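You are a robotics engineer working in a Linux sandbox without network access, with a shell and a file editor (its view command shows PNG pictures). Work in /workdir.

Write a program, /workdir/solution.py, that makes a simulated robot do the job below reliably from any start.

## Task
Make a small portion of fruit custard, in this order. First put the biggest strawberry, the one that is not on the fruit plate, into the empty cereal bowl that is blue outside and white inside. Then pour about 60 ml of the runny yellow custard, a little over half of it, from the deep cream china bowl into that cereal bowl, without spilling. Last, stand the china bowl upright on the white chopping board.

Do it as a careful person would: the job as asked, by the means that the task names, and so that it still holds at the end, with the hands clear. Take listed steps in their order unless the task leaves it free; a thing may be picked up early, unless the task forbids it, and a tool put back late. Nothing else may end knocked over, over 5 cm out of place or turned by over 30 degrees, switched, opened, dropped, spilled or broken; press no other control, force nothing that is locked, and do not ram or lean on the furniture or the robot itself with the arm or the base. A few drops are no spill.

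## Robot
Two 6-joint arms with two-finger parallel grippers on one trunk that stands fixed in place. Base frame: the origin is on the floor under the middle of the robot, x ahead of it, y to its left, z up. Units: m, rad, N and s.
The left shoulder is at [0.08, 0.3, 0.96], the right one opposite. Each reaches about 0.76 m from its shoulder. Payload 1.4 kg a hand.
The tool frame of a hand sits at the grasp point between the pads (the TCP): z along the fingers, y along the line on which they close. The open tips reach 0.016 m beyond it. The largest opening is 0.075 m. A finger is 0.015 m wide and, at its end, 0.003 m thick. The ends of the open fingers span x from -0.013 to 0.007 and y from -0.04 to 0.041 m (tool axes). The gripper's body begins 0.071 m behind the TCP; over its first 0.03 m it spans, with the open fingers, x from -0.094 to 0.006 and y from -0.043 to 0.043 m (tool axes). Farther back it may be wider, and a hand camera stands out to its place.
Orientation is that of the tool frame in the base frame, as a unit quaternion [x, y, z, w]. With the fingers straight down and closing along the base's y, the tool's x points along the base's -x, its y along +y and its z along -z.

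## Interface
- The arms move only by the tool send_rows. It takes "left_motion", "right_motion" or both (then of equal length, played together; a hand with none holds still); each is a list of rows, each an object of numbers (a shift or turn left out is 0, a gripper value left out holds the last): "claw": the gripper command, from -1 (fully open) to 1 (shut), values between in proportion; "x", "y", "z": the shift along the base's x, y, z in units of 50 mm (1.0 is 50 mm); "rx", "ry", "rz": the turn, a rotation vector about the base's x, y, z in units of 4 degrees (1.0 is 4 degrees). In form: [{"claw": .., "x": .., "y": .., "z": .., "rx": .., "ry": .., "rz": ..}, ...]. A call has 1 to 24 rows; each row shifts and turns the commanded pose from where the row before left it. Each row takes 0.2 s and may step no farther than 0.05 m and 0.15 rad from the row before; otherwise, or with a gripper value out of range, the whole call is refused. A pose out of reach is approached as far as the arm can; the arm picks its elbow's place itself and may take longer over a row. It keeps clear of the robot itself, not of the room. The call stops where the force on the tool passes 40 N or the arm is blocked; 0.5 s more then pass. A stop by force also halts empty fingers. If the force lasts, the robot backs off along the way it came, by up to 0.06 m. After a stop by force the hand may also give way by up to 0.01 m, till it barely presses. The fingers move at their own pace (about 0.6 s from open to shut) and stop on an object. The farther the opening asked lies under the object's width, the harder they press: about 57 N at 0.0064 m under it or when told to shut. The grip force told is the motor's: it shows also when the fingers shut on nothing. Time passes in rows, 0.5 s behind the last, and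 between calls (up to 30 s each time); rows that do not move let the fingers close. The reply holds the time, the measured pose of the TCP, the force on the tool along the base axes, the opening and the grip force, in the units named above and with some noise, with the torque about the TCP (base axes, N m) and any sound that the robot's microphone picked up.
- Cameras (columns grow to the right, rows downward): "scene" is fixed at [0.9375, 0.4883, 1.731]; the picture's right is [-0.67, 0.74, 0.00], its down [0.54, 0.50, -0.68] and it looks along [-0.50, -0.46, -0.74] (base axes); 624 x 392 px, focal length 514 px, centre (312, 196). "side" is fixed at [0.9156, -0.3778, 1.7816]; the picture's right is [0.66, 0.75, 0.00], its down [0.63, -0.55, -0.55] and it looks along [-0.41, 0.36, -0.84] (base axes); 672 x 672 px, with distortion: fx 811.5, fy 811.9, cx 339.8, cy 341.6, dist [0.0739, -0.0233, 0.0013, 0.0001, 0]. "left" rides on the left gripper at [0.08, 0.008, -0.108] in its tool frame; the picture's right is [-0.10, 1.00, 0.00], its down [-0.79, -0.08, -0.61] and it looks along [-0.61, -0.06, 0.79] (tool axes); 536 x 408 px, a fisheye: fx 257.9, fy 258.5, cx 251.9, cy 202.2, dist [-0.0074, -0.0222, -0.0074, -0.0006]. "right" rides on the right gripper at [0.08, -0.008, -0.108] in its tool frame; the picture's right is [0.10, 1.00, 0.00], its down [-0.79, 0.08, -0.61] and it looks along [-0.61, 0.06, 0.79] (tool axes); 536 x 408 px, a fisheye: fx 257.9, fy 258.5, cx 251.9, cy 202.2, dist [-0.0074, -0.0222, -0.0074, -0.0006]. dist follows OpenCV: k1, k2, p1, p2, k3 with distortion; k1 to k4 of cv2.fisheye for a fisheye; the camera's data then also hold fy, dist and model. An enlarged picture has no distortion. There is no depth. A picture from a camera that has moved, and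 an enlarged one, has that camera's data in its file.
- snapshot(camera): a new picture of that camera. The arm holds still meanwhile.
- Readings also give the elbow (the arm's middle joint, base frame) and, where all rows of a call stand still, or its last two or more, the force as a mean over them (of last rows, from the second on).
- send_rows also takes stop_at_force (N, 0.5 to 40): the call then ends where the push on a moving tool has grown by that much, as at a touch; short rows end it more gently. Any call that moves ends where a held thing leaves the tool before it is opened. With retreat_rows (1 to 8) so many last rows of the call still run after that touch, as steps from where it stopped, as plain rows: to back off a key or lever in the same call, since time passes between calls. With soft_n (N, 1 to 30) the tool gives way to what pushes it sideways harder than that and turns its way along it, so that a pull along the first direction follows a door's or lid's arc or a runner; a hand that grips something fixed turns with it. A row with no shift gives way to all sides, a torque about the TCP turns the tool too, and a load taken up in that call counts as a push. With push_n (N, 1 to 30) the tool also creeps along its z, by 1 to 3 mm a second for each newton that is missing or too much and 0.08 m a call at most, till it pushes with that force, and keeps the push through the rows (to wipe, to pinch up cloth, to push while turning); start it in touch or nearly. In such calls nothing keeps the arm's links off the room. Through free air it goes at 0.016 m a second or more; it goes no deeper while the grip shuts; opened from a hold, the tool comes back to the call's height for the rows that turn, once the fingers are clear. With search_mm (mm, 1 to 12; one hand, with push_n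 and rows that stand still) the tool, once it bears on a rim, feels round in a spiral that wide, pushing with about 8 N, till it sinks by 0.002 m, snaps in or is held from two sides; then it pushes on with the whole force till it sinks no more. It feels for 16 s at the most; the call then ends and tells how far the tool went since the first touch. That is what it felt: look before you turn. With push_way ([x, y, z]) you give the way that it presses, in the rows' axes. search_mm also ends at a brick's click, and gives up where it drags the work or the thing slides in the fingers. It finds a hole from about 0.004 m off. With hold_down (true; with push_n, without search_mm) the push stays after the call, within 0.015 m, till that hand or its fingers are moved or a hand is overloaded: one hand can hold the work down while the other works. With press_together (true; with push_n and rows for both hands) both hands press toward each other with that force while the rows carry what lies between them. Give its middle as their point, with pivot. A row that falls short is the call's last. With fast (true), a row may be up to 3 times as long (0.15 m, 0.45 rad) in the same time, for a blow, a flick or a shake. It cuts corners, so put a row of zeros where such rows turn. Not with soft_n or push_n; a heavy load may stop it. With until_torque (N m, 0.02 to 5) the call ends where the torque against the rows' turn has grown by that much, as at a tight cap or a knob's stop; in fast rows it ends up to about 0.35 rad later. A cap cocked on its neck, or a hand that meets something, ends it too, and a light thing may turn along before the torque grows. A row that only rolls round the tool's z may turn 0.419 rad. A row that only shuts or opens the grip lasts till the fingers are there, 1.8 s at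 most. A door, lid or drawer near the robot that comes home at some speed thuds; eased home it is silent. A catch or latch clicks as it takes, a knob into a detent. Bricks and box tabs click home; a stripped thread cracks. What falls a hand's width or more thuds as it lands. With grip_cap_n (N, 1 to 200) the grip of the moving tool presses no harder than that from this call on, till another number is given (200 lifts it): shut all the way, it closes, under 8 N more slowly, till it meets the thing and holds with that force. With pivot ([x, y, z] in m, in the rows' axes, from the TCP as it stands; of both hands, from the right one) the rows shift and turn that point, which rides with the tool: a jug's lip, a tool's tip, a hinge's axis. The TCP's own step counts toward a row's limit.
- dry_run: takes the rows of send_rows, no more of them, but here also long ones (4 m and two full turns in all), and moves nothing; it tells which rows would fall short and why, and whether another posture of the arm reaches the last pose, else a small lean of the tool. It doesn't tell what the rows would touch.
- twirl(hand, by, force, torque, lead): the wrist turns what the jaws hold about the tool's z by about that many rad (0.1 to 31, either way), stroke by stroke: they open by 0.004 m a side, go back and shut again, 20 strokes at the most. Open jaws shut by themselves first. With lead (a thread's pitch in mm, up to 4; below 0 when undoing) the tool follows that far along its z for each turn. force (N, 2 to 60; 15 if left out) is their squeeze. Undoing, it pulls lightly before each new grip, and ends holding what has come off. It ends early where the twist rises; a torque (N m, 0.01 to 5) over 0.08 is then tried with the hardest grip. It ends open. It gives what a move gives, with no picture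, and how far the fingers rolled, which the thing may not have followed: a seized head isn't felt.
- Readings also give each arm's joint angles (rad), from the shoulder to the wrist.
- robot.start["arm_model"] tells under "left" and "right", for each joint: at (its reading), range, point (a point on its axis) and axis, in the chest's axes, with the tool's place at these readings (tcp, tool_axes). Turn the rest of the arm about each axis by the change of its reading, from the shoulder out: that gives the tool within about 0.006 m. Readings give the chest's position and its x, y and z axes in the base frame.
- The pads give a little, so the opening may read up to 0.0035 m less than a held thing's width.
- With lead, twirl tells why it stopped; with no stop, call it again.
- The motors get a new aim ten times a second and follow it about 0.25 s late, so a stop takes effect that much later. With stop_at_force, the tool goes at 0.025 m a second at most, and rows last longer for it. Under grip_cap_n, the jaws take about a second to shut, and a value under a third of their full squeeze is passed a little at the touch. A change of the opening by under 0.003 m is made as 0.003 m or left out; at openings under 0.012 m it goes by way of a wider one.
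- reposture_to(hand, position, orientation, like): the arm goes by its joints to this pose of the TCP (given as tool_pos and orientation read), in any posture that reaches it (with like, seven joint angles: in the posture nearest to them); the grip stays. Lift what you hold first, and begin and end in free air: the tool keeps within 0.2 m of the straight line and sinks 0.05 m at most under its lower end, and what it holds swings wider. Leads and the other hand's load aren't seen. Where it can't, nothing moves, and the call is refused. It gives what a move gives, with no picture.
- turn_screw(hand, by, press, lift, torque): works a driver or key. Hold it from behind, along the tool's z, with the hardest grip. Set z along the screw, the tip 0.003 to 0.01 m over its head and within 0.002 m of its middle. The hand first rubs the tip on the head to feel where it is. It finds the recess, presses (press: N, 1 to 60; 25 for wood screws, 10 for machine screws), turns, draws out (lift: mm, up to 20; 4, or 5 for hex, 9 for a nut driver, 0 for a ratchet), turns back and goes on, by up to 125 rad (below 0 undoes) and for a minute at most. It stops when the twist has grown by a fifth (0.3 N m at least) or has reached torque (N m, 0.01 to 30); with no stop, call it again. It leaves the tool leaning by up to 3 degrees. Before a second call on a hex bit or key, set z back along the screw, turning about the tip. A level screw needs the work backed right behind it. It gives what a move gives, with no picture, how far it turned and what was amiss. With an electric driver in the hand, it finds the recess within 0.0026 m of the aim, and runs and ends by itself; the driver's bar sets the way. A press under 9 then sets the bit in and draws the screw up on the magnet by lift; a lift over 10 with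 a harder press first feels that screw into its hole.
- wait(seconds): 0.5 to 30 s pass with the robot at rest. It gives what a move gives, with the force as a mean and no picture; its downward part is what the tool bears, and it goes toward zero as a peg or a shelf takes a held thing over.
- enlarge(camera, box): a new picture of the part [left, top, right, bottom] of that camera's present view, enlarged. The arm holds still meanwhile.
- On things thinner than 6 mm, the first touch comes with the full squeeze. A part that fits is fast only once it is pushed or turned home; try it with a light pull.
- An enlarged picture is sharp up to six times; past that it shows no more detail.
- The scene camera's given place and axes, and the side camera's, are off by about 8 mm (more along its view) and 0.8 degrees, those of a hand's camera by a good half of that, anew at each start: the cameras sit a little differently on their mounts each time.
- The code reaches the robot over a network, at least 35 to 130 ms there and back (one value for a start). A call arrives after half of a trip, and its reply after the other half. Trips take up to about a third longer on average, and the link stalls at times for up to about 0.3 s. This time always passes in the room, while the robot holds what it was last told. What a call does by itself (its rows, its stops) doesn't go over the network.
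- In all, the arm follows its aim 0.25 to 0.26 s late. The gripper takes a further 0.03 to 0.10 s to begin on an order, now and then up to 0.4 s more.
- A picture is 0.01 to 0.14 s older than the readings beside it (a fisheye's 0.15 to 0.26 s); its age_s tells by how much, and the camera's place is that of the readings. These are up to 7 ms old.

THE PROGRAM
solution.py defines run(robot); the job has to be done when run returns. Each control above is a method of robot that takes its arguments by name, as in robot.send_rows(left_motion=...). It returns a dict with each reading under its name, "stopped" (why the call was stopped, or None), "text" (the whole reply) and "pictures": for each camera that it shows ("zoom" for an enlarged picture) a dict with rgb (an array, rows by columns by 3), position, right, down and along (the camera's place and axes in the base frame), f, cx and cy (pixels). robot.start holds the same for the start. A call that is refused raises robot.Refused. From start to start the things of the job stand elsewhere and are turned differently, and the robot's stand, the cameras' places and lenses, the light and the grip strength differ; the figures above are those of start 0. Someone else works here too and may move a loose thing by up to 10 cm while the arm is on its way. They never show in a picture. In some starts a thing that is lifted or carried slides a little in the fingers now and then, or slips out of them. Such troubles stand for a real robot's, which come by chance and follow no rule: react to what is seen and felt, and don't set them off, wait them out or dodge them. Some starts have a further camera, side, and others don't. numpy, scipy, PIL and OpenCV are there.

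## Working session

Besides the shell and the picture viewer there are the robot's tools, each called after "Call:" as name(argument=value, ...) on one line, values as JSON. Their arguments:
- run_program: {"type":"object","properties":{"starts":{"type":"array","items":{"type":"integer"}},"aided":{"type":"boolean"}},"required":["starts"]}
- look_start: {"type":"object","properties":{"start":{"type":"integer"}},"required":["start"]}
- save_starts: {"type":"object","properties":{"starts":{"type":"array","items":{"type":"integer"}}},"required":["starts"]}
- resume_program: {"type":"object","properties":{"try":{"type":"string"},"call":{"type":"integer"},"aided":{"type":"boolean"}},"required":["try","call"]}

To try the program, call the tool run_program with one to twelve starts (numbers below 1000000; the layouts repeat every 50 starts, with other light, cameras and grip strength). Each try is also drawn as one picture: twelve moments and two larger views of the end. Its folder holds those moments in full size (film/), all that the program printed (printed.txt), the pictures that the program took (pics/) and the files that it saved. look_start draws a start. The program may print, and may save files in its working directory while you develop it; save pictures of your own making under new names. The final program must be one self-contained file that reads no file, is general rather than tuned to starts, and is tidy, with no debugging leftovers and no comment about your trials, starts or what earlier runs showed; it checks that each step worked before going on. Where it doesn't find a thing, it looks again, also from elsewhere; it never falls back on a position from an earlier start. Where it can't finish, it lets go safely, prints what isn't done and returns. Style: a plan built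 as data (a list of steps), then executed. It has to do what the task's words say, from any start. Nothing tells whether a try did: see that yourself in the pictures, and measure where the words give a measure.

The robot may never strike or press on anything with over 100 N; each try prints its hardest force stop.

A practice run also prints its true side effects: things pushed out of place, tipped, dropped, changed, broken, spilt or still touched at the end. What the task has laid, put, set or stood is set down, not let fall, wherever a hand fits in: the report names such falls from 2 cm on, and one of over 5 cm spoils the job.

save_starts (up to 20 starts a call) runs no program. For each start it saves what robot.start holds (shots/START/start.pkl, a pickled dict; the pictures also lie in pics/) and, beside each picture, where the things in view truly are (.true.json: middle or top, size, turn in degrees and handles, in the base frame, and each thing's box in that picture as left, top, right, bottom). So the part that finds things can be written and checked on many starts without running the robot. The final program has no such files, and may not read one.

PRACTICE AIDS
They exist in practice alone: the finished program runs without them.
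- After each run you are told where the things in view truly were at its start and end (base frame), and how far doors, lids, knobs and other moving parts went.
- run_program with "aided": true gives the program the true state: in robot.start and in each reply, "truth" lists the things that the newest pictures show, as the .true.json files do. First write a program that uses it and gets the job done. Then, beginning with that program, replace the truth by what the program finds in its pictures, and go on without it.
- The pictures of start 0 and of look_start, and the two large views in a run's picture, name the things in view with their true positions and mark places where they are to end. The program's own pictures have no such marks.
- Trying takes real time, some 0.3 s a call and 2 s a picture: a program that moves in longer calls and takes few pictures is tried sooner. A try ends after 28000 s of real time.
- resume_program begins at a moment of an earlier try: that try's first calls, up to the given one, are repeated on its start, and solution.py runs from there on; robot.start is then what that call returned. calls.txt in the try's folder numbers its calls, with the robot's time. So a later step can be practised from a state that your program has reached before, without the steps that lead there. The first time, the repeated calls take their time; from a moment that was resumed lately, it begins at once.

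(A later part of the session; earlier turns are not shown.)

```bash
cd /workdir && cat src/e_job.py | head -300
```

```text
# ---------------------------------------------------------------- the job

BERRY, CEREAL_BOWL, CHINA_BOWL, BOARD = "strawberry", "cereal bowl", "china bowl", "chopping board"
FINDERS = {BERRY: find_berry, CEREAL_BOWL: find_cereal, CHINA_BOWL: find_china, BOARD: find_board}
HEIGHTS = {BERRY: BERRY_Z, CEREAL_BOWL: CEREAL_Z, CHINA_BOWL: CHINA_Z, BOARD: BOARD_Z}
SHAPES = {BERRY: BERRY_LUMP, CEREAL_BOWL: CEREAL, CHINA_BOWL: CHINA}
GOOD_WIDTHS = {BERRY: (0.024, 0.046), CEREAL_BOWL: (0.002, 0.016), CHINA_BOWL: (0.004, 0.014)}
EMPTY_WIDTH = 0.002
BERRY_GRIP_N = 4.0
RIM_GRIP_N = 60.0
MOST_REGRIPS = 3

# Where a hand looks for what the fixed cameras do not show: ahead, and to its own side.
SEARCH_PLACES = [(0.55, 0.0), (0.55, 0.27), (0.42, 0.15)]

# At TYPICAL_TILT the china bowl keeps TYPICAL_ML; more tilt lets out ML_PER_TILT.
TYPICAL_TILT, TYPICAL_ML = 36 * DEG, 60.0
ML_PER_TILT = 3.5 / DEG
MOST_TILT = 56 * DEG
AFTERFLOW_ML = 3.0
FIRST_DOUBT_ML = 7.5
NEAR_ENOUGH_ML = 4.5


def on_level(view, place, height):
    """Where the line of sight to place is at that height."""
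    return view.position + (place - view.position) * (height - view.position[2]) / (place[2] - view.position[2])


class Job:
    """What is known about the kitchen, and the actions and checks that the plan is made of."""

    def __init__(self, robot):
        self.robot = robot
        readings = dict(robot.start)
        self.left, self.right = (Hand(robot, side, readings) for side in ("left", "right"))
        self.hand = self.right
        self.camera_shifts = {name: np.zeros(3) for name in robot.start["pictures"] if name not in ("left", "right")}
        self.seen = {}
        self.watched = None
        self.taken_from = None
        self.drawn_to = None
        self.grip = None
        self.first_width = self.last_width = None
        self.loose = False
        self.regrips = 0
        self.pour = None
        self.tilt = 0.0
        self.filling = None
        self.custard = FILLING_ML

    # Looking about

    def fixed_views(self):
        views = []
        for name, shift in self.camera_shifts.items():
            views.append(View(self.robot.snapshot(camera=name)["pictures"][name]))
            views[-1].position += shift
        return views

    def outlooks(self):
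        """Ever more thorough looks: as things are, with the free hands out of the way, and through those hands."""
        yield self.fixed_views()
        free = [hand for hand in (self.left, self.right) if not hand.holds]
        self.watched = None
        for hand in free:
            hand.withdraw(aside=0.7)
        yield self.fixed_views()
        for hand in free:
            for ahead, aside in SEARCH_PLACES:
                hand.swing(viewing_posture(hand, np.array([ahead, aside * hand.outward, COUNTER_Z])))
                view = hand.look()
                hand.withdraw()
                yield [view]

    def find(self, name, view, near=None):
        return find_china(view, near, self.custard) if name == CHINA_BOWL else FINDERS[name](view, near)

    def standing(self, name, view, place):
        """Where a thing that the view shows at place is, given that it stands on the counter or on the board."""
        place = on_level(view, place, HEIGHTS[name])
        if name != BOARD and BOARD in self.seen and board_margin(self.seen[BOARD], place) > 0:
            return on_level(view, place, HEIGHTS[name] + BOARD_Z - COUNTER_Z)
        return place

    def note(self, name, views):
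        """Note where the views show a thing, if they do."""
        near = self.seen[BOARD].place if name == BOARD and BOARD in self.seen else None
        finds = [seen._replace(place=self.standing(name, view, seen.place))
                 for view in views if (seen := self.find(name, view, near))]
        if finds:
            best = max(finds, key=lambda seen: seen.support)
            agreeing = [seen.place for seen in finds if flat_distance(seen.place, best.place) < 0.05]
            self.seen[name] = best._replace(place=at_height(np.mean(agreeing, axis=0), best.place[2]))
        return bool(finds)

    def locate(self, *names):
        for views in self.outlooks():
            names = [name for name in names if not self.note(name, views)]
            if not names:
                return
        raise Trouble(f"the {names[0]} is nowhere to be seen")

    def align_cameras(self):
        """Shift the fixed cameras so that they show the cereal bowl where the right hand has measured it."""
        self.right.withdraw()
        known = self.seen[CEREAL_BOWL].place
        for shift, view in zip(self.camera_shifts.values(), self.fixed_views()):
            seen = find_cereal(view, known)
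            if seen and flat_distance(shown := on_level(view, seen.place, known[2]), known) < 0.065:
                shift += known - shown

    def obstacles(self, *names):
        return [board_obstacle(self.seen[name]) if name == BOARD else bowl_obstacle(SHAPES[name], self.seen[name].place)
                for name in names]

    def look_at(self, hand, name):
        """Measure a thing against a hand; gives how far it is, by place or tilt, from what was thought."""
        before = self.seen[name].place
        seen = self.find(name, hand.look(), before)
        if seen is None:
            return None
        self.seen[name] = Seen(hand.level_by(seen, before[2]), UP, seen.support)
        return max(flat_distance(self.seen[name].place, before), 0.2 * angle_between(seen.axis, UP))

    def other_bowls_moved(self, name):
        """Note anew where the bowls beside this thing stand; gives whether one of them has been moved."""
        views = self.fixed_views()
        places = {bowl: self.seen[bowl].place for bowl in (CEREAL_BOWL, CHINA_BOWL) if bowl != name}
        for bowl in places:
            self.note(bowl, views)
        return any(flat_distance(self.seen[bowl].place, place) > 0.03 for bowl, place in places.items())

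    def watch(self, place):
        if self.watched is None or flat_distance(place, self.watched) > 0.035:
            self.left.rise()
            self.left.shut(10)
            self.left.swing(viewing_posture(self.left, place))
            self.watched = place

    def watch_cereal(self):
        """A close view of the cereal bowl from the left hand, with the bowl as that view shows it."""
        for _ in range(4):
            self.watch(self.seen[CEREAL_BOWL].place)
            if self.look_at(self.left, CEREAL_BOWL) is None:
                self.locate(CEREAL_BOWL)
            elif flat_distance(self.seen[CEREAL_BOWL].place, self.watched) <= 0.035:
                place = self.seen[CEREAL_BOWL].place
                view = self.left.look_closely(place + circle(16) * 0.09)
                cereal = fit_cereal(view, Seen(place, UP, 0), (0.005, 0.003, 0.002, 0.001))
                if cereal.support > 0.55:
                    return view, cereal
        raise Trouble("the left hand gets no view of the cereal bowl")

    def survey(self):
        self.locate(BOARD, BERRY, CEREAL_BOWL, CHINA_BOWL)

    def has_seen_all(self):
        return len(self.seen) == len(FINDERS)

    # Taking and letting go

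    def rough_pose(self, name, plan):
        """The pose to head for while a thing's place is in doubt; what seems out of reach may well be nearer."""
        for _ in range(3):
            place = self.seen[name].place
            with suppress(OutOfReach):
                return plan(place)
            self.seen[name] = Seen(place - 0.015 * heading(self.hand.arm.bearing(place)), UP, 0.0)
        return plan(self.seen[name].place)

    def close_in(self, name, plan, waypoints):
        """Bring the working hand to the pose that plan gives for a thing, looking again from each waypoint."""
        hand, stage = self.hand, 0
        position, axes = self.rough_pose(name, plan)
        hand.rise()
        hand.travel(waypoints(position)[0], axes)
        for _ in range(8):
            hand.settle(waypoints(position)[stage], axes, tolerance=0.004)
            moved = self.look_at(hand, name)
            if moved is None or moved > (0.012 if stage else 0.02) or self.other_bowls_moved(name):
                if stage:
                    hand.glide(waypoints(position)[0])
                elif moved is None:
                    hand.glide(over(hand, hand.position, 0.015, back=4))
                    if self.look_at(hand, name) is None:
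                        self.locate(name)
                stage = 0
                position, axes = self.rough_pose(name, plan)
                hand.travel(waypoints(position)[0], axes)
                continue
            position, axes = plan(self.seen[name].place)
            stage += 1
            if stage == len(waypoints(position)):
                hand.settle(waypoints(position)[-1], axes, tolerance=0.003)
                hand.come_down(position, axes)
                return position, axes
        raise Trouble(f"the {name} does not stay where it is seen")

    def still_holds(self, name):
        if self.hand.holds == name and self.hand.reading("width") < EMPTY_WIDTH:
            self.hand.release()
        return self.hand.holds == name

    def must_hold(self, name):
        if not self.still_holds(name):
            raise Trouble(f"the {name} is not in the fingers")

    def take_hold(self, name, force):
        self.taken_from = self.seen[name].place
        self.hand.shut(force)
        self.hand.holds = name
        low, high = GOOD_WIDTHS[name]
        if not low < self.hand.reading("width") < high:
            self.let_go()
            raise Trouble(f"the fingers get no good hold of the {name}")

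    def pinch_rim(self, name, pinches, neighbours, draw=0.0):
        hand = self.hand
        hand.open(RIM_OPENING)
        self.close_in(name, lambda place: rim_grip_pose(hand, place, pinches, self.obstacles(*neighbours), draw),
                      lambda at: [over(hand, at, *hover) for hover in RIM_HOVERS])
        self.take_hold(name, RIM_GRIP_N)

    def let_go(self):
        hand = self.hand
        position, axes = hand.position, hand.axes
        hand.release()
        hand.settle(over(hand, position, 0.04), axes, step=0.006, tolerance=0.008)
        hand.glide(over(hand, position, 0.085))

    # The strawberry

    def cereal_beyond_reach(self):
        return flat_distance(self.seen[CEREAL_BOWL].place, SHOULDERS[1]) - EASY_REACH

    def draw_cereal_nearer(self):
        """Where the cereal bowl stands at the end of the arm's reach, draw it a little nearer by its rim."""
        hand, place = self.hand, self.seen[CEREAL_BOWL].place
        already_drawn = self.drawn_to is not None and flat_distance(place, self.drawn_to) < 0.045
        if hand.holds or already_drawn or self.cereal_beyond_reach() < 0:
            return
        self.pinch_rim(CEREAL_BOWL, cereal_pinches(hand), (BERRY, CHINA_BOWL), MOST_DRAW)
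        way = heading(hand.arm.bearing(self.taken_from))
        draw = -np.clip(self.cereal_beyond_reach() + 0.025, 0, MOST_DRAW) * way
        goal, self.drawn_to = hand.position + draw, self.taken_from + draw
        self.seen[CEREAL_BOWL] = Seen(self.drawn_to, UP, 1.0)
        for _ in range(3):
            if (hand.position - goal) @ way > 0.003:
                hand.glide(at_height(goal, hand.position[2]), step=0.004)
        self.let_go()
        self.align_cameras()

    def berry_grip(self, place):
        return berry_grip_pose(self.hand, place, self.obstacles(CEREAL_BOWL, CHINA_BOWL))

    def take_berry(self):
        if self.still_holds(BERRY):
            return
        hand = self.hand
        if self.taken_from is not None:
            hand.withdraw()
            self.locate(BERRY, CEREAL_BOWL, CHINA_BOWL)
        hand.open()
        position, _ = self.close_in(BERRY, self.berry_grip, lambda at: [at + UP * BERRY_HOVER, at + UP * 0.04])
        self.take_hold(BERRY, BERRY_GRIP_N)
        hand.glide(position + UP * BERRY_HOVER, step=0.012)
        self.must_hold(BERRY)

    def lay_berry(self):
        hand = self.hand

        def plan(place):
            return berry_release_pose(hand, place, self.obstacles(CEREAL_BOWL, CHINA_BOWL))

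        def waypoints(at):
            return [over(hand, at, CEREAL_Z + 0.065 - at[2])]

        position, axes = self.close_in(CEREAL_BOWL, plan, waypoints)
        self.must_hold(BERRY)
        hand.open(min(hand.reading("width") + 0.014, BERRY_OPENING + 0.004))
        hand.glide(position + UP * 0.012)
        hand.glide(waypoints(position)[0], axes, step=0.012)

    def berry_is_in(self):
        if self.still_holds(BERRY):
            return False
        self.hand.withdraw()
        return berry_in(*self.watch_cereal())

    # Carrying the china bowl

    def held_china(self):
        return Seen(self.hand.position + self.hand.axes @ self.grip.place, self.hand.axes @ self.grip.axis, 1.0)

    def has_slid(self):
        """The fingers close a little whenever the china bowl's wall slides between them."""
        self.must_hold(CHINA_BOWL)
```

```bash
cd /workdir && sed -n 301,600p src/e_job.py
```

```text
        return abs(self.hand.reading("width") - self.last_width) > 0.00025

    def take_china(self):
        hand = self.hand
        if not self.still_holds(CHINA_BOWL):
            hand.withdraw()
            self.locate(CHINA_BOWL)
            self.pinch_rim(CHINA_BOWL, [china_pinch(hand)], (CEREAL_BOWL, BOARD))
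            self.grip, self.tilt, self.loose = china_pinch(hand), 0.0, False
            self.first_width = self.last_width = hand.reading("width")
            self.lift_china()
        self.raise_china()

    def lift_china(self):
        """Lift the bowl off bit by bit, which keeps the soft joints from dragging it as they take up its weight."""
        hand = self.hand
        position, axes = hand.position, hand.axes
        for _ in range(10):
            hand.glide(at_height(position, hand.position[2] + 0.012), axes, step=0.004)
            self.must_hold(CHINA_BOWL)
            if abs(hand.reading("width") - self.first_width) > 0.0012:
                break
            if hand.position[2] > position[2] + 0.012:
                return
        hand.touch_down(position[2])
        self.let_go()
        raise Trouble("the grip on the china bowl gives way")

    def raise_china(self):
        """Bring the held bowl up to the height at which it passes over the other things."""
        hand, missing = self.hand, CARRY_Z - self.held_china().place[2]
        if missing > 0.012:
            hand.settle(aloft(hand, hand.position, missing), hand.axes, tolerance=0.005)
        self.must_hold(CHINA_BOWL)

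    def carry_china(self, rims, worth):
        """Carry the china bowl to above the best of these places; gives the pose in which it stands there."""
        hand = self.hand
        position, axes = standing_pose(hand, self.grip, rims, worth, self.obstacles(CEREAL_BOWL, BOARD))
        self.raise_china()
        hand.settle(aloft(hand, position, CARRY_Z - rims[0, 2]), axes, step=0.014, turn=0.04, tolerance=0.008)
        self.must_hold(CHINA_BOWL)
        return position, axes

    def set_china_down(self, position, axes):
        hand, rim_height = self.hand, (position + axes @ self.grip.place)[2]
        hand.glide(aloft(hand, position, 0.04), axes, step=0.008)
        hand.settle(position + UP * LANDING, axes, step=0.005, tolerance=0.004)
        hand.touch_down(position[2])
        self.seen[CHINA_BOWL] = Seen(at_height(self.held_china().place, rim_height), UP, 1.0)
        self.let_go()

    def put_china_back(self):
        self.level_china()
        self.set_china_down(*self.carry_china(self.taken_from[None], np.zeros(1)))

    def put_loose_china_back(self):
        """A bowl that has slid far in the fingers is put down, to be taken anew."""
        if self.loose and self.still_holds(CHINA_BOWL):
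            self.regrips += 1
            self.put_china_back()

    # The custard

    def watch_china(self):
        """A close view of the held china bowl from the left hand, with the bowl as that view shows it."""
        place = self.held_china().place
        view = self.left.look_closely(place + circle(16) * 0.085)
        china = self.find(CHINA_BOWL, view, place)
        if china is None:
            raise Trouble("the left hand does not see the china bowl")
        return view, china

    def aim(self):
        """Bring the upright china bowl to its pouring place, by what the left hand sees of both bowls."""
        hand = self.hand
        self.watch_cereal()
        for _ in range(6):
            cereal = self.seen[CEREAL_BOWL].place
            try:
                self.pour = pour_plan(hand, self.grip, cereal)
            except OutOfReach:
                self.loose = True
                raise
            hand.settle(*pouring(hand, self.grip, self.pour, 0.0), step=0.012, turn=0.04, tolerance=0.003)
            self.must_hold(CHINA_BOWL)
            self.watch_cereal()
            held, china = self.held_china(), self.watch_china()[1]
            miss = china.place - held.place - (self.seen[CEREAL_BOWL].place - cereal)
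            offset = at_height(held.place - china.place, 0)
            self.left.shift = self.left.shift + offset
            self.seen[CEREAL_BOWL] = Seen(self.seen[CEREAL_BOWL].place + offset, UP, 1.0)
            self.grip = hand.grip_on(china._replace(place=china.place + offset))
            self.last_width = hand.reading("width")
            self.loose = self.regrips < MOST_REGRIPS and (
                self.last_width < min(0.0054, self.first_width - 0.0008)
                or angle_between(self.grip.axis, china_pinch(hand).axis) > 14 * DEG)
            if self.loose or np.linalg.norm(miss) < 0.006 and angle_between(china.axis, UP) < 3 * DEG:
                return
        raise Trouble("the china bowl does not get over the cereal bowl")

    def tip(self, tilt, pace):
        """Tilt the china bowl about its lip by pace (rad) in a row, making up piece by piece for the arm's lag."""
        hand = self.hand
        for end in np.linspace(self.tilt, tilt, int(abs(tilt - self.tilt) / (5 * pace)) + 2)[1:]:
            if end > self.tilt and self.has_slid():
                return
            tilts = np.linspace(self.tilt, end, int(abs(end - self.tilt) / pace) + 2)
            positions, axes = pouring(hand, self.grip, self.pour, tilts)
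            self.tilt = end
            hand.follow(positions + np.outer(np.linspace(0, 0.7, len(tilts)), positions[0] - hand.position), axes)

    def level_china(self):
        if self.tilt:
            self.tip(0.0, 2.5 * DEG)

    def gauge(self):
        """Read how much the upright china bowl holds, once the custard lies still."""
        readings = []
        while len(readings) < 2 or abs(readings[-1] - readings[-2]) > 2:
            self.hand.wait(1.5)
            view, china = self.watch_china()
            readings.append(custard_in(view, CHINA, china, UP))
            if readings[-1] is None or len(readings) > 5:
                raise Trouble("the custard's level cannot be read")
        self.custard = np.mean(readings[-2:])
        self.filling = self.filling or self.custard

    def poured(self):
        return self.filling - self.custard if self.filling else 0.0

    def pour_once(self, tilt):
        """Tilt the china bowl that far till it stops running, and bring it upright again.

        Gives the tilt that was reached, or None where the bowl slid in the fingers.
        """
        hand = self.hand
        self.tip(20 * DEG, 2 * DEG)
        self.tip(tilt, 0.8 * DEG)
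        if not self.has_slid():
            hand.glide(*pouring(hand, self.grip, self.pour, tilt), step=0.003, turn=0.8 * DEG)
        for _ in range(3):
            if not self.has_slid():
                hand.wait(0.7)
        reached = angle_between(self.held_china().axis, UP)
        self.tip(max(self.tilt - 12 * DEG, 0), 2.5 * DEG)
        hand.wait(1.5)
        self.level_china()
        return None if self.has_slid() else reached

    def pour_portion(self):
        """Pour a little less than is missing and read the level, till it is near enough."""
        self.level_china()
        tilt = None
        for _ in range(8):
            self.aim()
            if self.loose:
                raise Trouble("the china bowl has slid too far in the fingers")
            self.gauge()
            if self.poured() > PORTION_ML - NEAR_ENOUGH_ML:
                return
            if tilt is None:
                tilt = TYPICAL_TILT + (TYPICAL_ML - self.custard - FIRST_DOUBT_ML) / ML_PER_TILT
            helping = PORTION_ML - self.poured() - AFTERFLOW_ML
            tilt = self.pour_once(min(tilt + helping / ML_PER_TILT, MOST_TILT))
        raise Trouble("the custard does not run out")

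    def portion_is_in(self):
        if self.poured() <= PORTION_ML - NEAR_ENOUGH_ML:
            return False
        view, cereal = self.watch_cereal()
        return custard_in(view, CEREAL, cereal, cereal.axis) is not None

    # The china bowl's last place

    def carry_china_to_board(self):
        """Carry the china bowl to above the board, and make sure that the board is still under it."""
        self.locate(BOARD)
        for _ in range(3):
            board = self.seen[BOARD]
            pose = self.carry_china(*places_on(board))
            self.note(BOARD, self.fixed_views())
            if flat_distance(self.seen[BOARD].place, board.place) < BOARD_DOUBT:
                self.seen[BOARD] = board
                return pose
        raise Trouble("the chopping board does not stay where it is seen")

    def stand_china(self):
        """Stand the china bowl on the board; where that is out of reach, the left hand takes over on the counter."""
        if self.hand is self.right and self.still_holds(CHINA_BOWL):
            self.level_china()
            self.left.withdraw(aside=0.5)
            try:
                return self.set_china_down(*self.carry_china_to_board())
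            except OutOfReach:
                places = places_between(self.taken_from, self.seen[BOARD], self.seen[CEREAL_BOWL].place)
                self.set_china_down(*self.carry_china(*places))
        if not self.still_holds(CHINA_BOWL):
            self.hand.withdraw(aside=0.5)
            self.locate(BOARD, CHINA_BOWL)
            self.hand = self.left if flat_distance(self.seen[CHINA_BOWL].place, SHOULDERS[0]) < 0.67 else self.right
            self.take_china()
        self.set_china_down(*self.carry_china_to_board())

    def china_is_on_board(self):
        if self.still_holds(CHINA_BOWL):
            return False
        self.hand.withdraw(aside=0.5)
        for views in self.outlooks():
            margins = [board_margin(board, on_level(view, china.place, BOARD_Z + CHINA.height)) for view in views
                       if (china := self.find(CHINA_BOWL, view, self.seen[CHINA_BOWL].place))
                       and (board := find_board(view, self.seen[BOARD].place))]
            if margins:
                return np.mean(margins) > LEAST_MARGIN - 0.01
        return False

    # Ending

    def clear_hands(self):
        """Put back whatever is still held, and take both hands away from the counter."""
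        hand = self.hand
        if self.still_holds(CHINA_BOWL):
            self.put_china_back()
        elif self.still_holds(BERRY):
            position, axes = self.berry_grip(self.taken_from)
            hand.rise()
            hand.travel(position + UP * BERRY_HOVER, axes)
            hand.come_down(position, axes)
        if hand.holds:
            self.let_go()
        for hand in (self.right, self.left):
            hand.withdraw()

    def hands_are_clear(self):
        return all(not hand.holds and np.abs(hand.posture - hand.rest).max() < 0.25 for hand in (self.left, self.right))


# ---------------------------------------------------------------- the plan

Step = namedtuple("Step", "aim actions check tries")
PLAN = [
    Step("find the things", [Job.survey], Job.has_seen_all, tries=2),
    Step("put the strawberry into the cereal bowl",
         [Job.draw_cereal_nearer, Job.take_berry, Job.lay_berry, Job.align_cameras], Job.berry_is_in, tries=5),
    Step("pour 60 ml of custard into the cereal bowl",
         [Job.put_loose_china_back, Job.draw_cereal_nearer, Job.take_china, Job.pour_portion],
         Job.portion_is_in, tries=10),
    Step("stand the china bowl on the chopping board", [Job.stand_china], Job.china_is_on_board, tries=6),
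]
ENDING = Step("clear the hands", [Job.clear_hands], Job.hands_are_clear, tries=3)


@contextmanager
def reporting_trouble(job, step):
    try:
        yield
    except (Trouble, ValueError, job.robot.Refused) as trouble:
        print(f"Trouble while trying to {step.aim}: {trouble}.")


def carry_out(job, step):
    """Do a step till its check holds or its tries are used up."""
    for _ in range(step.tries):
        with reporting_trouble(job, step):
            for action in step.actions:
                action(job)
        with reporting_trouble(job, step):
            if step.check(job):
                return True
    return False


def run(robot):
    job = Job(robot)
    undone = list(PLAN)
    while undone and carry_out(job, undone[0]):
        undone.pop(0)
    if not carry_out(job, ENDING):
        undone.append(ENDING)
    for step in undone:
        print(f"Not done: {step.aim}.")
    if not undone:
        print(f"Done, with about {job.poured():.0f} ml of custard poured.")
```

```bash
cd /workdir && cat src/c_arm.py src/d_poses.py
```

```text
# ---------------------------------------------------------------- arms

JOINTS = [0, 1, 3, 4, 5, 6]
FINGERS_DOWN = np.diag([-1.0, 1.0, -1.0])
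FULL_OPENING = 0.075


class Arm:
    """The kinematics of one arm, for many postures at once."""

    def __init__(self, start, side):
        model, chest = start["arm_model"][side], np.array(start["chest position"])
        self.zero = np.array(model["at"])[JOINTS]
        self.pivots = np.array(model["point"])[JOINTS] + chest
        self.axles = unit(np.array(model["axis"])[JOINTS])
        self.tcp = np.array(model["tcp"]) + chest
        self.tool = Rotation.from_matrix(np.array(model["tool_axes"]).T).as_matrix()
        # A margin on every joint, and a wide one before the elbow stretches out.
        self.low, self.high = (np.array(model["range"])[JOINTS] + [0.08, -0.08]).T
        self.low[2] = 0.42

    def bearing(self, points):
        offset = np.asarray(points) - self.pivots[0]
        return np.arctan2(offset[..., 1], offset[..., 0])

    def chain(self, postures):
        """Tool positions and axes, with each joint's pivot and axle."""
        turn, shift = np.tile(np.eye(3), (len(postures), 1, 1)), 0
        pivots, axles = [], []
        for pivot, axle, angles in zip(self.pivots, self.axles, (postures - self.zero).T):
            pivots.append(turn @ pivot + shift)
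            axles.append(turn @ axle)
            turn = turn @ rot(angles[:, None] * axle)
            shift = pivots[-1] - turn @ pivot
        return turn @ self.tcp + shift, turn @ self.tool, np.stack(pivots, 1), np.stack(axles, 1)

    def poses(self, postures):
        return self.chain(postures)[:2]

    def solve(self, positions, axes):
        """Postures for tool poses, and which of the poses they reach."""
        postures = np.tile([0, 0.6, 1.2, 0.5, 1.57, 0], (len(positions), 1))
        postures[:, 0] = self.bearing(positions) * self.axles[0, 2]
        for _ in range(25):
            tcp, tool, pivots, axles = self.chain(postures)
            miss = np.hstack([positions - tcp, 0.2 * rotvec(axes @ tool.transpose(0, 2, 1))])
            slopes = np.concatenate([np.cross(axles, tcp[:, None] - pivots), 0.2 * axles], axis=2)
            step = np.linalg.solve(slopes @ slopes.transpose(0, 2, 1) + 1e-4 * np.eye(6),
                                   slopes @ miss[..., None])[..., 0]
            step /= np.maximum(1, 2 * np.abs(step).max(axis=1, keepdims=True))
            postures = np.clip(postures + step, self.low, self.high)
        return postures, np.linalg.norm(miss, axis=1) < 0.001


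def hand_skin(opening):
    """Points on the fingers, the gripper's body, the camera and the wrist, in the tool's frame."""
    z, share, side, outer = grid(np.linspace(0.007, -0.065, 10), [0, 0.5, 1], [-1, 1], [0, 1])
    slanted = np.interp(z, [-0.06, -0.04, 0.015], [-0.09, -0.05, -0.007])
    thickness = np.interp(z, [-0.05, -0.02, 0.015], [0.0235, 0.0095, 0.003])
    fingers = np.column_stack([0.007 + share * (slanted - 0.007), side * (opening / 2 + outer * thickness), z])
    body = np.column_stack(grid(np.linspace(-0.094, 0.006, 6), np.linspace(-0.048, 0.048, 9), [-0.07, -0.10]))
    camera = np.column_stack(grid([0.074, 0.100], [-0.02, 0, 0.02], [-0.105, -0.131]))
    boom = np.linspace([0, 0, -0.128], [0.075, 0, -0.114], 8)
    wrist = np.concatenate([circle(12) * 0.04 + [-0.044, 0, z] for z in (-0.13, -0.17, -0.21, -0.25)])
    return np.concatenate([fingers, body, camera, boom, wrist])


def placed(points, positions, axes):
    """Points of the tool's frame at each of the poses."""
    return positions[:, None] + points @ axes.transpose(0, 2, 1)


class Hand:
    """One arm with its gripper and camera. Its pose is the readings put right by shift and lean."""

    def __init__(self, robot, side, readings):
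        self.robot, self.side, self.readings = robot, side, readings
        self.arm = Arm(robot.start, side)
        self.outward = 1 if side == "left" else -1
        self.shift, self.lean = np.zeros(3), np.eye(3)
        self.holds = None
        self.rest = self.solve(self.position[None] + [-0.03, 0, 0.145], rot([[0, -15 * DEG, 0]]) @ self.axes)[0][0]
        self.camera = View(robot.start["pictures"][side])
        self.camera_offset = camera_offset(self.camera, self.position, self.axes)
        self.camera.position = self.axes.T @ (self.camera.position - self.position)
        self.camera.axes = self.axes.T @ self.camera.axes

    def reading(self, name):
        return self.readings[f"{self.side}_{name}"]

    @property
    def position(self):
        return self.reading("tool_pos") + self.shift

    @property
    def axes(self):
        return Rotation.from_quat(self.reading("orientation")).as_matrix() @ self.lean

    @property
    def posture(self):
        return np.array(self.reading("joint angles"))[JOINTS]

    def solve(self, positions, axes):
        return self.arm.solve(positions - self.shift, axes @ self.lean.T)

    def send(self, rows, **options):
        for first in range(0, len(rows), 24):
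            reply = self.robot.send_rows(**{f"{self.side}_motion": rows[first:first + 24]}, **options)
            self.readings.update(reply)
            if reply["stopped"]:
                self.wait(1.5)
                raise Trouble(f"the {self.side} arm was stopped: {reply['stopped']}")

    def wait(self, seconds):
        self.readings.update(self.robot.wait(seconds=seconds))

    def follow(self, positions, axes):
        """Step from each pose to the next, beginning where the hand is."""
        steps = np.hstack([np.diff(positions, axis=0) / 0.05,
                           rotvec(axes[1:] @ axes[:-1].transpose(0, 2, 1)) / (4 * DEG)])
        self.send([dict(zip(("x", "y", "z", "rx", "ry", "rz"), step)) for step in steps.tolist()])

    def glide(self, position, axes=None, step=0.02, turn=0.08):
        """Go in a straight line, by at most step (m) and turn (rad) in a row."""
        shift = position - self.position
        swing = np.zeros(3) if axes is None else rotvec(axes @ self.axes.T)
        rows = int(max(np.linalg.norm(shift) / step, np.linalg.norm(swing) / turn)) + 1
        share = np.linspace(0, 1, rows + 1)[:, None]
        self.follow(shift * share, rot(swing * share))

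    def settle(self, position, axes, step=0.01, turn=0.05, tolerance=0.002):
        """Glide, then make up for what the soft joints leave undone."""
        for _ in range(5):
            self.glide(position, axes, step, turn)
            if (np.linalg.norm(position - self.position) < tolerance
                    and np.linalg.norm(rotvec(axes @ self.axes.T)) < 1.5 * DEG):
                return
        if np.linalg.norm(position - self.position) > 0.012:
            raise Trouble(f"the {self.side} hand does not get to its place")

    def swing(self, posture):
        """Go to a posture by the joints."""
        for _ in range(3):
            positions, axes = self.arm.poses(np.linspace(self.posture, posture, 30))
            longest = max(np.linalg.norm(np.diff(positions, axis=0), axis=1).max() / 0.035,
                          np.linalg.norm(rotvec(axes[1:] @ axes[:-1].transpose(0, 2, 1)), axis=1).max() / 0.12)
            self.follow(*self.arm.poses(np.linspace(self.posture, posture, int(longest * 29) + 2)))
            if np.abs(self.posture - posture).max() < 0.2:
                return
        raise Trouble(f"the {self.side} arm does not get to its posture")

    def travel(self, position, axes):
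        self.swing(self.solve(position[None], axes[None])[0][0])

    def rise(self, height=1.0):
        """Go straight up until all of the hand is at least that high."""
        lowest = placed(hand_skin(FULL_OPENING), self.position[None], self.axes[None])[..., 2].min()
        if lowest < height - 0.01:
            self.glide(self.position + UP * (height - lowest))

    def withdraw(self, aside=0.0):
        """Go to the resting posture in front of the counter, turned outward by aside (rad)."""
        self.rise()
        self.swing(self.rest + np.eye(6)[0] * self.outward * self.arm.axles[0, 2] * aside)

    def come_down(self, position, axes):
        """Settle on a pose from above; where something holds the hand just short of it, ease off and stay there."""
        self.glide(position, axes, step=0.008, turn=0.05)
        in_vain = np.zeros(3)
        for _ in range(10):
            before = self.position
            if np.linalg.norm(position - before) < 0.003 or np.abs(in_vain).max() > 0.015:
                break
            self.glide(position, axes)
            in_vain = np.where(np.abs(self.position - before) < 0.001, in_vain + position - before, 0.0)
        if np.abs(in_vain).max() > 0.005:
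            self.glide(self.position - in_vain)
        if np.linalg.norm(position - self.position) > 0.018:
            raise Trouble(f"something is in the way of the {self.side} hand")

    def touch_down(self, height):
        """Sink in short steps till the hand stays behind them, near the height where its load should land.

        The first steps may go into the joints' friction, so a halt counts only after the hand has sunk.
        """
        heights = [self.position[2]]
        while heights[-1] > height - 0.03 and len(heights) < 18:
            self.glide(self.position - UP * 0.005, step=0.003)
            heights.append(self.position[2])
            under_way = heights[0] - heights[-1] > 0.005 or len(heights) > 6
            if under_way and len(heights) > 2 and heights[-3] - heights[-1] < 0.003 and heights[-1] < height + 0.025:
                self.glide(self.position + UP * 0.004)
                return
        raise Trouble("nothing is there to stand on")

    def open(self, opening=FULL_OPENING):
        self.holds = None
        self.send([{"claw": 1 - 2 * opening / FULL_OPENING}])

    def release(self):
        self.open(min(self.reading("width") + 0.03, FULL_OPENING))

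    def shut(self, force):
        self.send([{"claw": 1.0}, {}, {}], grip_cap_n=force)

    def view_of(self, picture):
        view = View(picture)
        view.position = view.position + self.shift
        view.turn_about(self.position, self.axes @ self.lean @ self.axes.T)
        view.position = view.position + self.axes @ self.camera_offset
        return view

    def look(self):
        return self.view_of(self.robot.snapshot(camera=self.side)["pictures"][self.side])

    def look_closely(self, points):
        """An enlarged view of the given points."""
        pixels = self.camera.project((points - self.position) @ self.axes)
        return self.view_of(enlarged(self.robot, self.side, pixels, self.camera.size))

    def level_by(self, thing, height):
        """Take a thing that stands upright at a known height as plumb line and gauge; gives where it then is."""
        turn = turn_onto(thing.axis, UP)
        place = self.position + turn @ (thing.place - self.position)
        self.lean = self.lean @ self.axes.T @ turn @ self.axes
        self.shift = self.shift + UP * (height - place[2])
        return at_height(place, height)

    def grip_on(self, bowl):
        """A bowl's pose in the tool's frame."""
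        return Seen((bowl.place - self.position) @ self.axes, bowl.axis @ self.axes, bowl.support)


def enlarged(robot, camera, pixels, size):
    low = np.clip(pixels.min(axis=0), 0, size - 40)
    high = np.clip(pixels.max(axis=0), low + 40, size)
    return robot.enlarge(camera=camera, box=[int(v) for v in (*low, *high)])["pictures"]["zoom"]


# ---------------------------------------------------------------- choosing poses

BERRY_AHEAD = 0.004
BERRY_OPENING = 0.048
RIM_OPENING = 0.0375
BERRY_HOVER = 0.085
RIM_HOVERS = ((0.08, 0.85), (0.056, 0.55))
CARRY_Z = CEREAL_Z + CHINA.height + 0.019
LANDING = 0.018
EASY_REACH = 0.66
MOST_DRAW = 0.038
LEAST_MARGIN = 0.054


def about_up(angles):
    return rot(np.multiply.outer(angles, UP))


def over(hand, positions, height, back=0.55):
    """Higher up, and drawn back toward the shoulder by that share of the height."""
    return positions + UP * height - back * height * heading(hand.arm.bearing(positions))


def aloft(hand, positions, height):
    """Higher up with a load: drawn back only where the reach needs it, else away from the counter's edge."""
    back = np.interp(flat_distance(positions, hand.arm.pivots[0]), [0.48, 0.56], [-0.12, 0.55])
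    return over(hand, positions, height, back[..., None])


def board_margin(board, points):
    """How far inside the board's edges points lie."""
    local = (points - board.place) @ np.array([board.axis, np.cross(UP, board.axis)]).T
    return np.min(BOARD_SIZE / 2 - np.abs(local), axis=-1)


def bowl_obstacle(shape, place):
    return lambda points: shape.gap(points - place)


def board_obstacle(board):
    return lambda points: np.maximum(-board_margin(board, points), points[..., 2] - BOARD_Z)


def choose(hand, stages, merit, skin, obstacles, what):
    """Index of the best candidate whose poses are in reach and clear of the obstacles at every stage."""
    alive = np.arange(len(merit))
    room, elbow = np.full(len(merit), 0.018), np.full(len(merit), 0.9)
    for positions, axes in stages:
        postures, reached = hand.solve(positions[alive], axes[alive])
        alive, postures = alive[reached], postures[reached]
        points = placed(skin, positions[alive], axes[alive])
        gaps = [points[:, skin[:, 2] < -0.05, 2] - COUNTER_Z] + [gap(points) for gap in obstacles]
        room[alive] = np.minimum(room[alive], np.hstack(gaps).min(axis=1))
        elbow[alive] = np.minimum(elbow[alive], postures[:, 2])
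        alive = alive[room[alive] > 0.005]
        if not len(alive):
            raise OutOfReach(f"the {hand.side} hand cannot reach {what}")
    return alive[np.argmax((merit + 100 * room + 1.5 * elbow)[alive])]


def turning_cost(hand, axes):
    return 0.3 * np.linalg.norm(rotvec(axes @ hand.axes.T), axis=1)


def leaning_axes(hand, place, veer, pitch, roll):
    """Fingers down, then pitched away from the shoulder and rolled about themselves."""
    return about_up(hand.arm.bearing(place) + veer) @ rot(np.outer(pitch, [0, -1, 0])) @ FINGERS_DOWN @ about_up(roll)


def berry_grip_pose(hand, berry, obstacles):
    """A pose round the strawberry that has both fingertips about equally high over the counter."""
    veer, pitch, roll = grid(np.arange(-60, 61, 10) * DEG, np.arange(10, 56, 5) * DEG, np.arange(-20, 21, 10) * DEG)
    axes = leaning_axes(hand, berry, veer, pitch, roll)
    positions = berry - axes[:, :, 2] * BERRY_AHEAD
    merit = -1.5 * pitch - 0.3 * np.abs(veer) - 8 * np.abs(axes[:, 2, 1]) - turning_cost(hand, axes)
    stages = [(positions + UP * height, axes) for height in (0, BERRY_HOVER, 0.05, 0.025)]
    best = choose(hand, stages, merit, hand_skin(FULL_OPENING), obstacles, "the strawberry")
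    return positions[best], axes[best]


def berry_release_pose(hand, cereal, obstacles):
    """A pose that has the strawberry as low in the cereal bowl as the hand's size and reach allow."""
    pitch, roll, beyond, lift = grid(np.arange(34, 75, 4) * DEG, np.arange(-45, 46, 15) * DEG,
                                     np.arange(-0.04, 0.025, 0.008), [0.005, 0.010, 0.015, 0.022, 0.029, 0.036])
    axes = leaning_axes(hand, cereal, 0 * pitch, pitch, roll)
    berries = (cereal + np.outer(beyond, heading(hand.arm.bearing(cereal)))
               + np.outer(CEREAL.floor + BERRY_RADIUS + lift, UP))
    positions = berries - axes[:, :, 2] * BERRY_AHEAD
    merit = (-50 * lift - 60 * np.maximum(lift - 0.015, 0) - 10 * np.abs(beyond) - 0.6 * np.abs(roll) - 0.5 * pitch
             - 500 * np.maximum(BERRY_RADIUS + 0.004 - CEREAL.gap(berries - cereal), 0) - turning_cost(hand, axes))
    stages = [(over(hand, positions, height), axes) for height in (0, 0.03, CEREAL_Z + 0.065 - positions[:, 2:])]
    best = choose(hand, stages, merit, hand_skin(BERRY_OPENING), obstacles, "into the cereal bowl")
    return positions[best], axes[best]


def rim_pinch(hand, radius, depth, wall_lean, slant):
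    """A bowl in the tool's frame, pinched by its outward wall with the fingers slanting along the rim."""
    axes = rot([0, -wall_lean, 0]) @ rot([-slant, 0, 0]) @ np.array([[0, -hand.outward, 0], [1, 0, 0], [0, 0, -1.0]])
    return Seen(np.array([radius, 0, depth]) @ axes, UP @ axes, 1.0)


def china_pinch(hand):
    return rim_pinch(hand, 0.049, 0.016, 19 * DEG, 56 * DEG)


def cereal_pinches(hand):
    return [rim_pinch(hand, 0.070, 0.010, 16 * DEG, slant * DEG) for slant in range(44, 69, 4)]


def holding(grip, rims, frames):
    """Tool poses that put a held bowl at rims, turned to frames (x from the fingers across the bowl)."""
    across = unit(grip.place - grip.axis * (grip.place @ grip.axis))
    axes = frames @ np.array([across, np.cross(grip.axis, across), grip.axis])
    return rims - axes @ grip.place, axes


def rim_grip_pose(hand, rim, pinches, obstacles, draw=0.0):
    """A pose to pinch a bowl's wall from, with room to come down on it and to draw it nearer."""
    yaw, bearing = np.arange(10, 111, 4) * DEG, hand.arm.bearing(rim)
    frames = about_up(bearing - hand.outward * yaw)
    positions, axes = map(np.concatenate, zip(*[holding(pinch, rim, frames) for pinch in pinches]))
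    merit = -np.tile(np.abs(yaw - 60 * DEG), len(pinches)) - turning_cost(hand, axes)
    stages = [(positions, axes), (positions - draw * heading(bearing), axes)]
    stages += [(over(hand, positions, *hover), axes) for hover in RIM_HOVERS]
    best = choose(hand, stages, merit, hand_skin(RIM_OPENING), obstacles, "the bowl's rim")
    return positions[best], axes[best]


# How to pour: the point under the lip, the bowl's yaw, and the way of the lip in the bowl's frame.
Pour = namedtuple("Pour", "target yaw lip")


def pouring(hand, grip, pour, tilt):
    """Tool poses with the china bowl tilted about its lip, which comes forward and down before it drips."""
    frames = about_up(pour.yaw) @ rot(np.cross(UP, heading(pour.lip)) * np.asarray(tilt)[..., None])
    height = np.interp(tilt, [0, 22 * DEG, 50 * DEG], [CARRY_Z - CEREAL_Z, 0.050, 0.031])
    back = np.interp(tilt, [0, 16 * DEG], [0.02, 0])[..., None] * heading(hand.arm.bearing(pour.target))
    lip = (frames @ heading(pour.lip)[..., None])[..., 0] * CHINA.radius
    return holding(grip, pour.target + np.multiply.outer(height, UP) - back - lip, frames)


def pour_plan(hand, grip, cereal):
    yaw, lip, nearer = grid(np.arange(32, 93, 6) * DEG, np.arange(5, 76, 10) * DEG, np.arange(0, 0.041, 0.008))
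    bearing = hand.arm.bearing(cereal)
    targets = cereal - 0.012 * heading(bearing + yaw + lip) - np.outer(nearer, heading(bearing))
    pours = Pour(targets, bearing + yaw, lip)
    stages = [pouring(hand, grip, pours, tilt * DEG) for tilt in (16, 0, 35, 52)]
    merit = (-0.5 * np.abs(lip - 45 * DEG) - 0.5 * np.abs(yaw - 62 * DEG) - 25 * nearer
             - turning_cost(hand, stages[1][1]))
    best = choose(hand, stages, merit, hand_skin(0.005), [bowl_obstacle(CEREAL, cereal)], "over the cereal bowl")
    return Pour(*(values[best] for values in pours))


def places_on(board):
    """Places for the rim of the china bowl as it stands on the board, and how good each is."""
    along, across = grid(*[np.linspace(-half, half, int(half / 0.004)) for half in BOARD_SIZE / 2 - LEAST_MARGIN])
    rims = board.place + np.outer(along, board.axis) + np.outer(across, np.cross(UP, board.axis)) + UP * CHINA.height
    return rims, 40 * np.minimum(board_margin(board, rims), 0.08)


def places_between(home, board, cereal):
    """Free places on the counter between the china bowl's own and the board, the better where the left hand reaches."""
    x, y = grid(np.linspace(home[0], board.place[0], 5), np.linspace(home[1], board.place[1], 60))
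    rims = np.column_stack([x, y, np.full(len(x), CHINA_Z)])
    room = np.minimum(flat_distance(rims, cereal) - CEREAL.radius, -board_margin(board, rims)) - CHINA.radius
    worth = 40 * np.minimum(room, 0.04) - 40 * np.maximum(flat_distance(rims, SHOULDERS[0]) - 0.62, 0)
    return rims[room > 0.01], worth[room > 0.01]


def standing_pose(hand, grip, rims, worth, obstacles):
    """A pose that stands the held china bowl at the best of the given places for its rim."""
    index, yaw = grid(np.arange(len(rims)), np.arange(36, 85, 12) * DEG)
    positions, axes = holding(grip, rims[index], about_up(hand.arm.bearing(rims[index]) - hand.outward * yaw))
    merit = (worth[index] - 0.3 * np.abs(yaw - 60 * DEG) - np.linalg.norm(positions - hand.position, axis=1)
             - turning_cost(hand, axes))
    stages = [(positions + UP * LANDING, axes), (positions + UP * 0.003, axes),
              (aloft(hand, positions, CARRY_Z - rims[0, 2]), axes)]
    skin = np.concatenate([hand_skin(RIM_OPENING), grip.place + circle(36) * CHINA.radius @ turn_onto(UP, grip.axis).T])
    best = choose(hand, stages, merit, skin, obstacles, "a place for the china bowl")
    return positions[best], axes[best]


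def viewing_posture(hand, place):
    """A posture that shows the camera place from above, with the hand well off to its own side of it."""
    skin = hand_skin(0)[::5]
    sights = place + np.concatenate([circle(8) * 0.085, circle(8) * 0.06 + [0.03, -0.06 * hand.outward, 0.07]])
    random = np.random.default_rng(0)
    postures = random.uniform(hand.arm.low, hand.arm.high, (20000, 6))
    for spread in (0.3, 0.2, 0.1, 0.05, 0.03):
        positions, axes = hand.arm.poses(postures)
        points = placed(skin, positions, axes)
        local = (sights - positions[:, None]) @ axes - hand.camera.position
        x, y, z = np.moveaxis(unit(local) @ hand.camera.axes, -1, 0)
        hidden = np.maximum.reduce([y + 0.2 - 0.5 * np.abs(x), -0.62 - y, 0.68 - z, np.zeros_like(x)]).max(axis=1)
        intrusion = np.maximum.reduce([1.06 - points[..., 2], points[..., 0] - place[0] - 0.04, 0.22 - points[..., 0],
                                       0.09 - hand.outward * (points[..., 1] - place[1])]).max(axis=1)
        eye = positions + axes @ hand.camera.position - place
        merit = (np.minimum(unit(eye)[:, 2], 0.85) - 2 * np.abs(np.linalg.norm(eye, axis=1) - 0.3) - 4 * hidden
                 - 20 * np.maximum(intrusion, 0) - 0.03 * np.linalg.norm(postures - hand.posture, axis=1))
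        best = postures[np.argsort(-merit)[:40]]
        postures = np.repeat(best, 100, axis=0) + random.normal(0, spread, (4000, 6))
        postures = np.clip(postures, hand.arm.low, hand.arm.high)
    return best[0]
```

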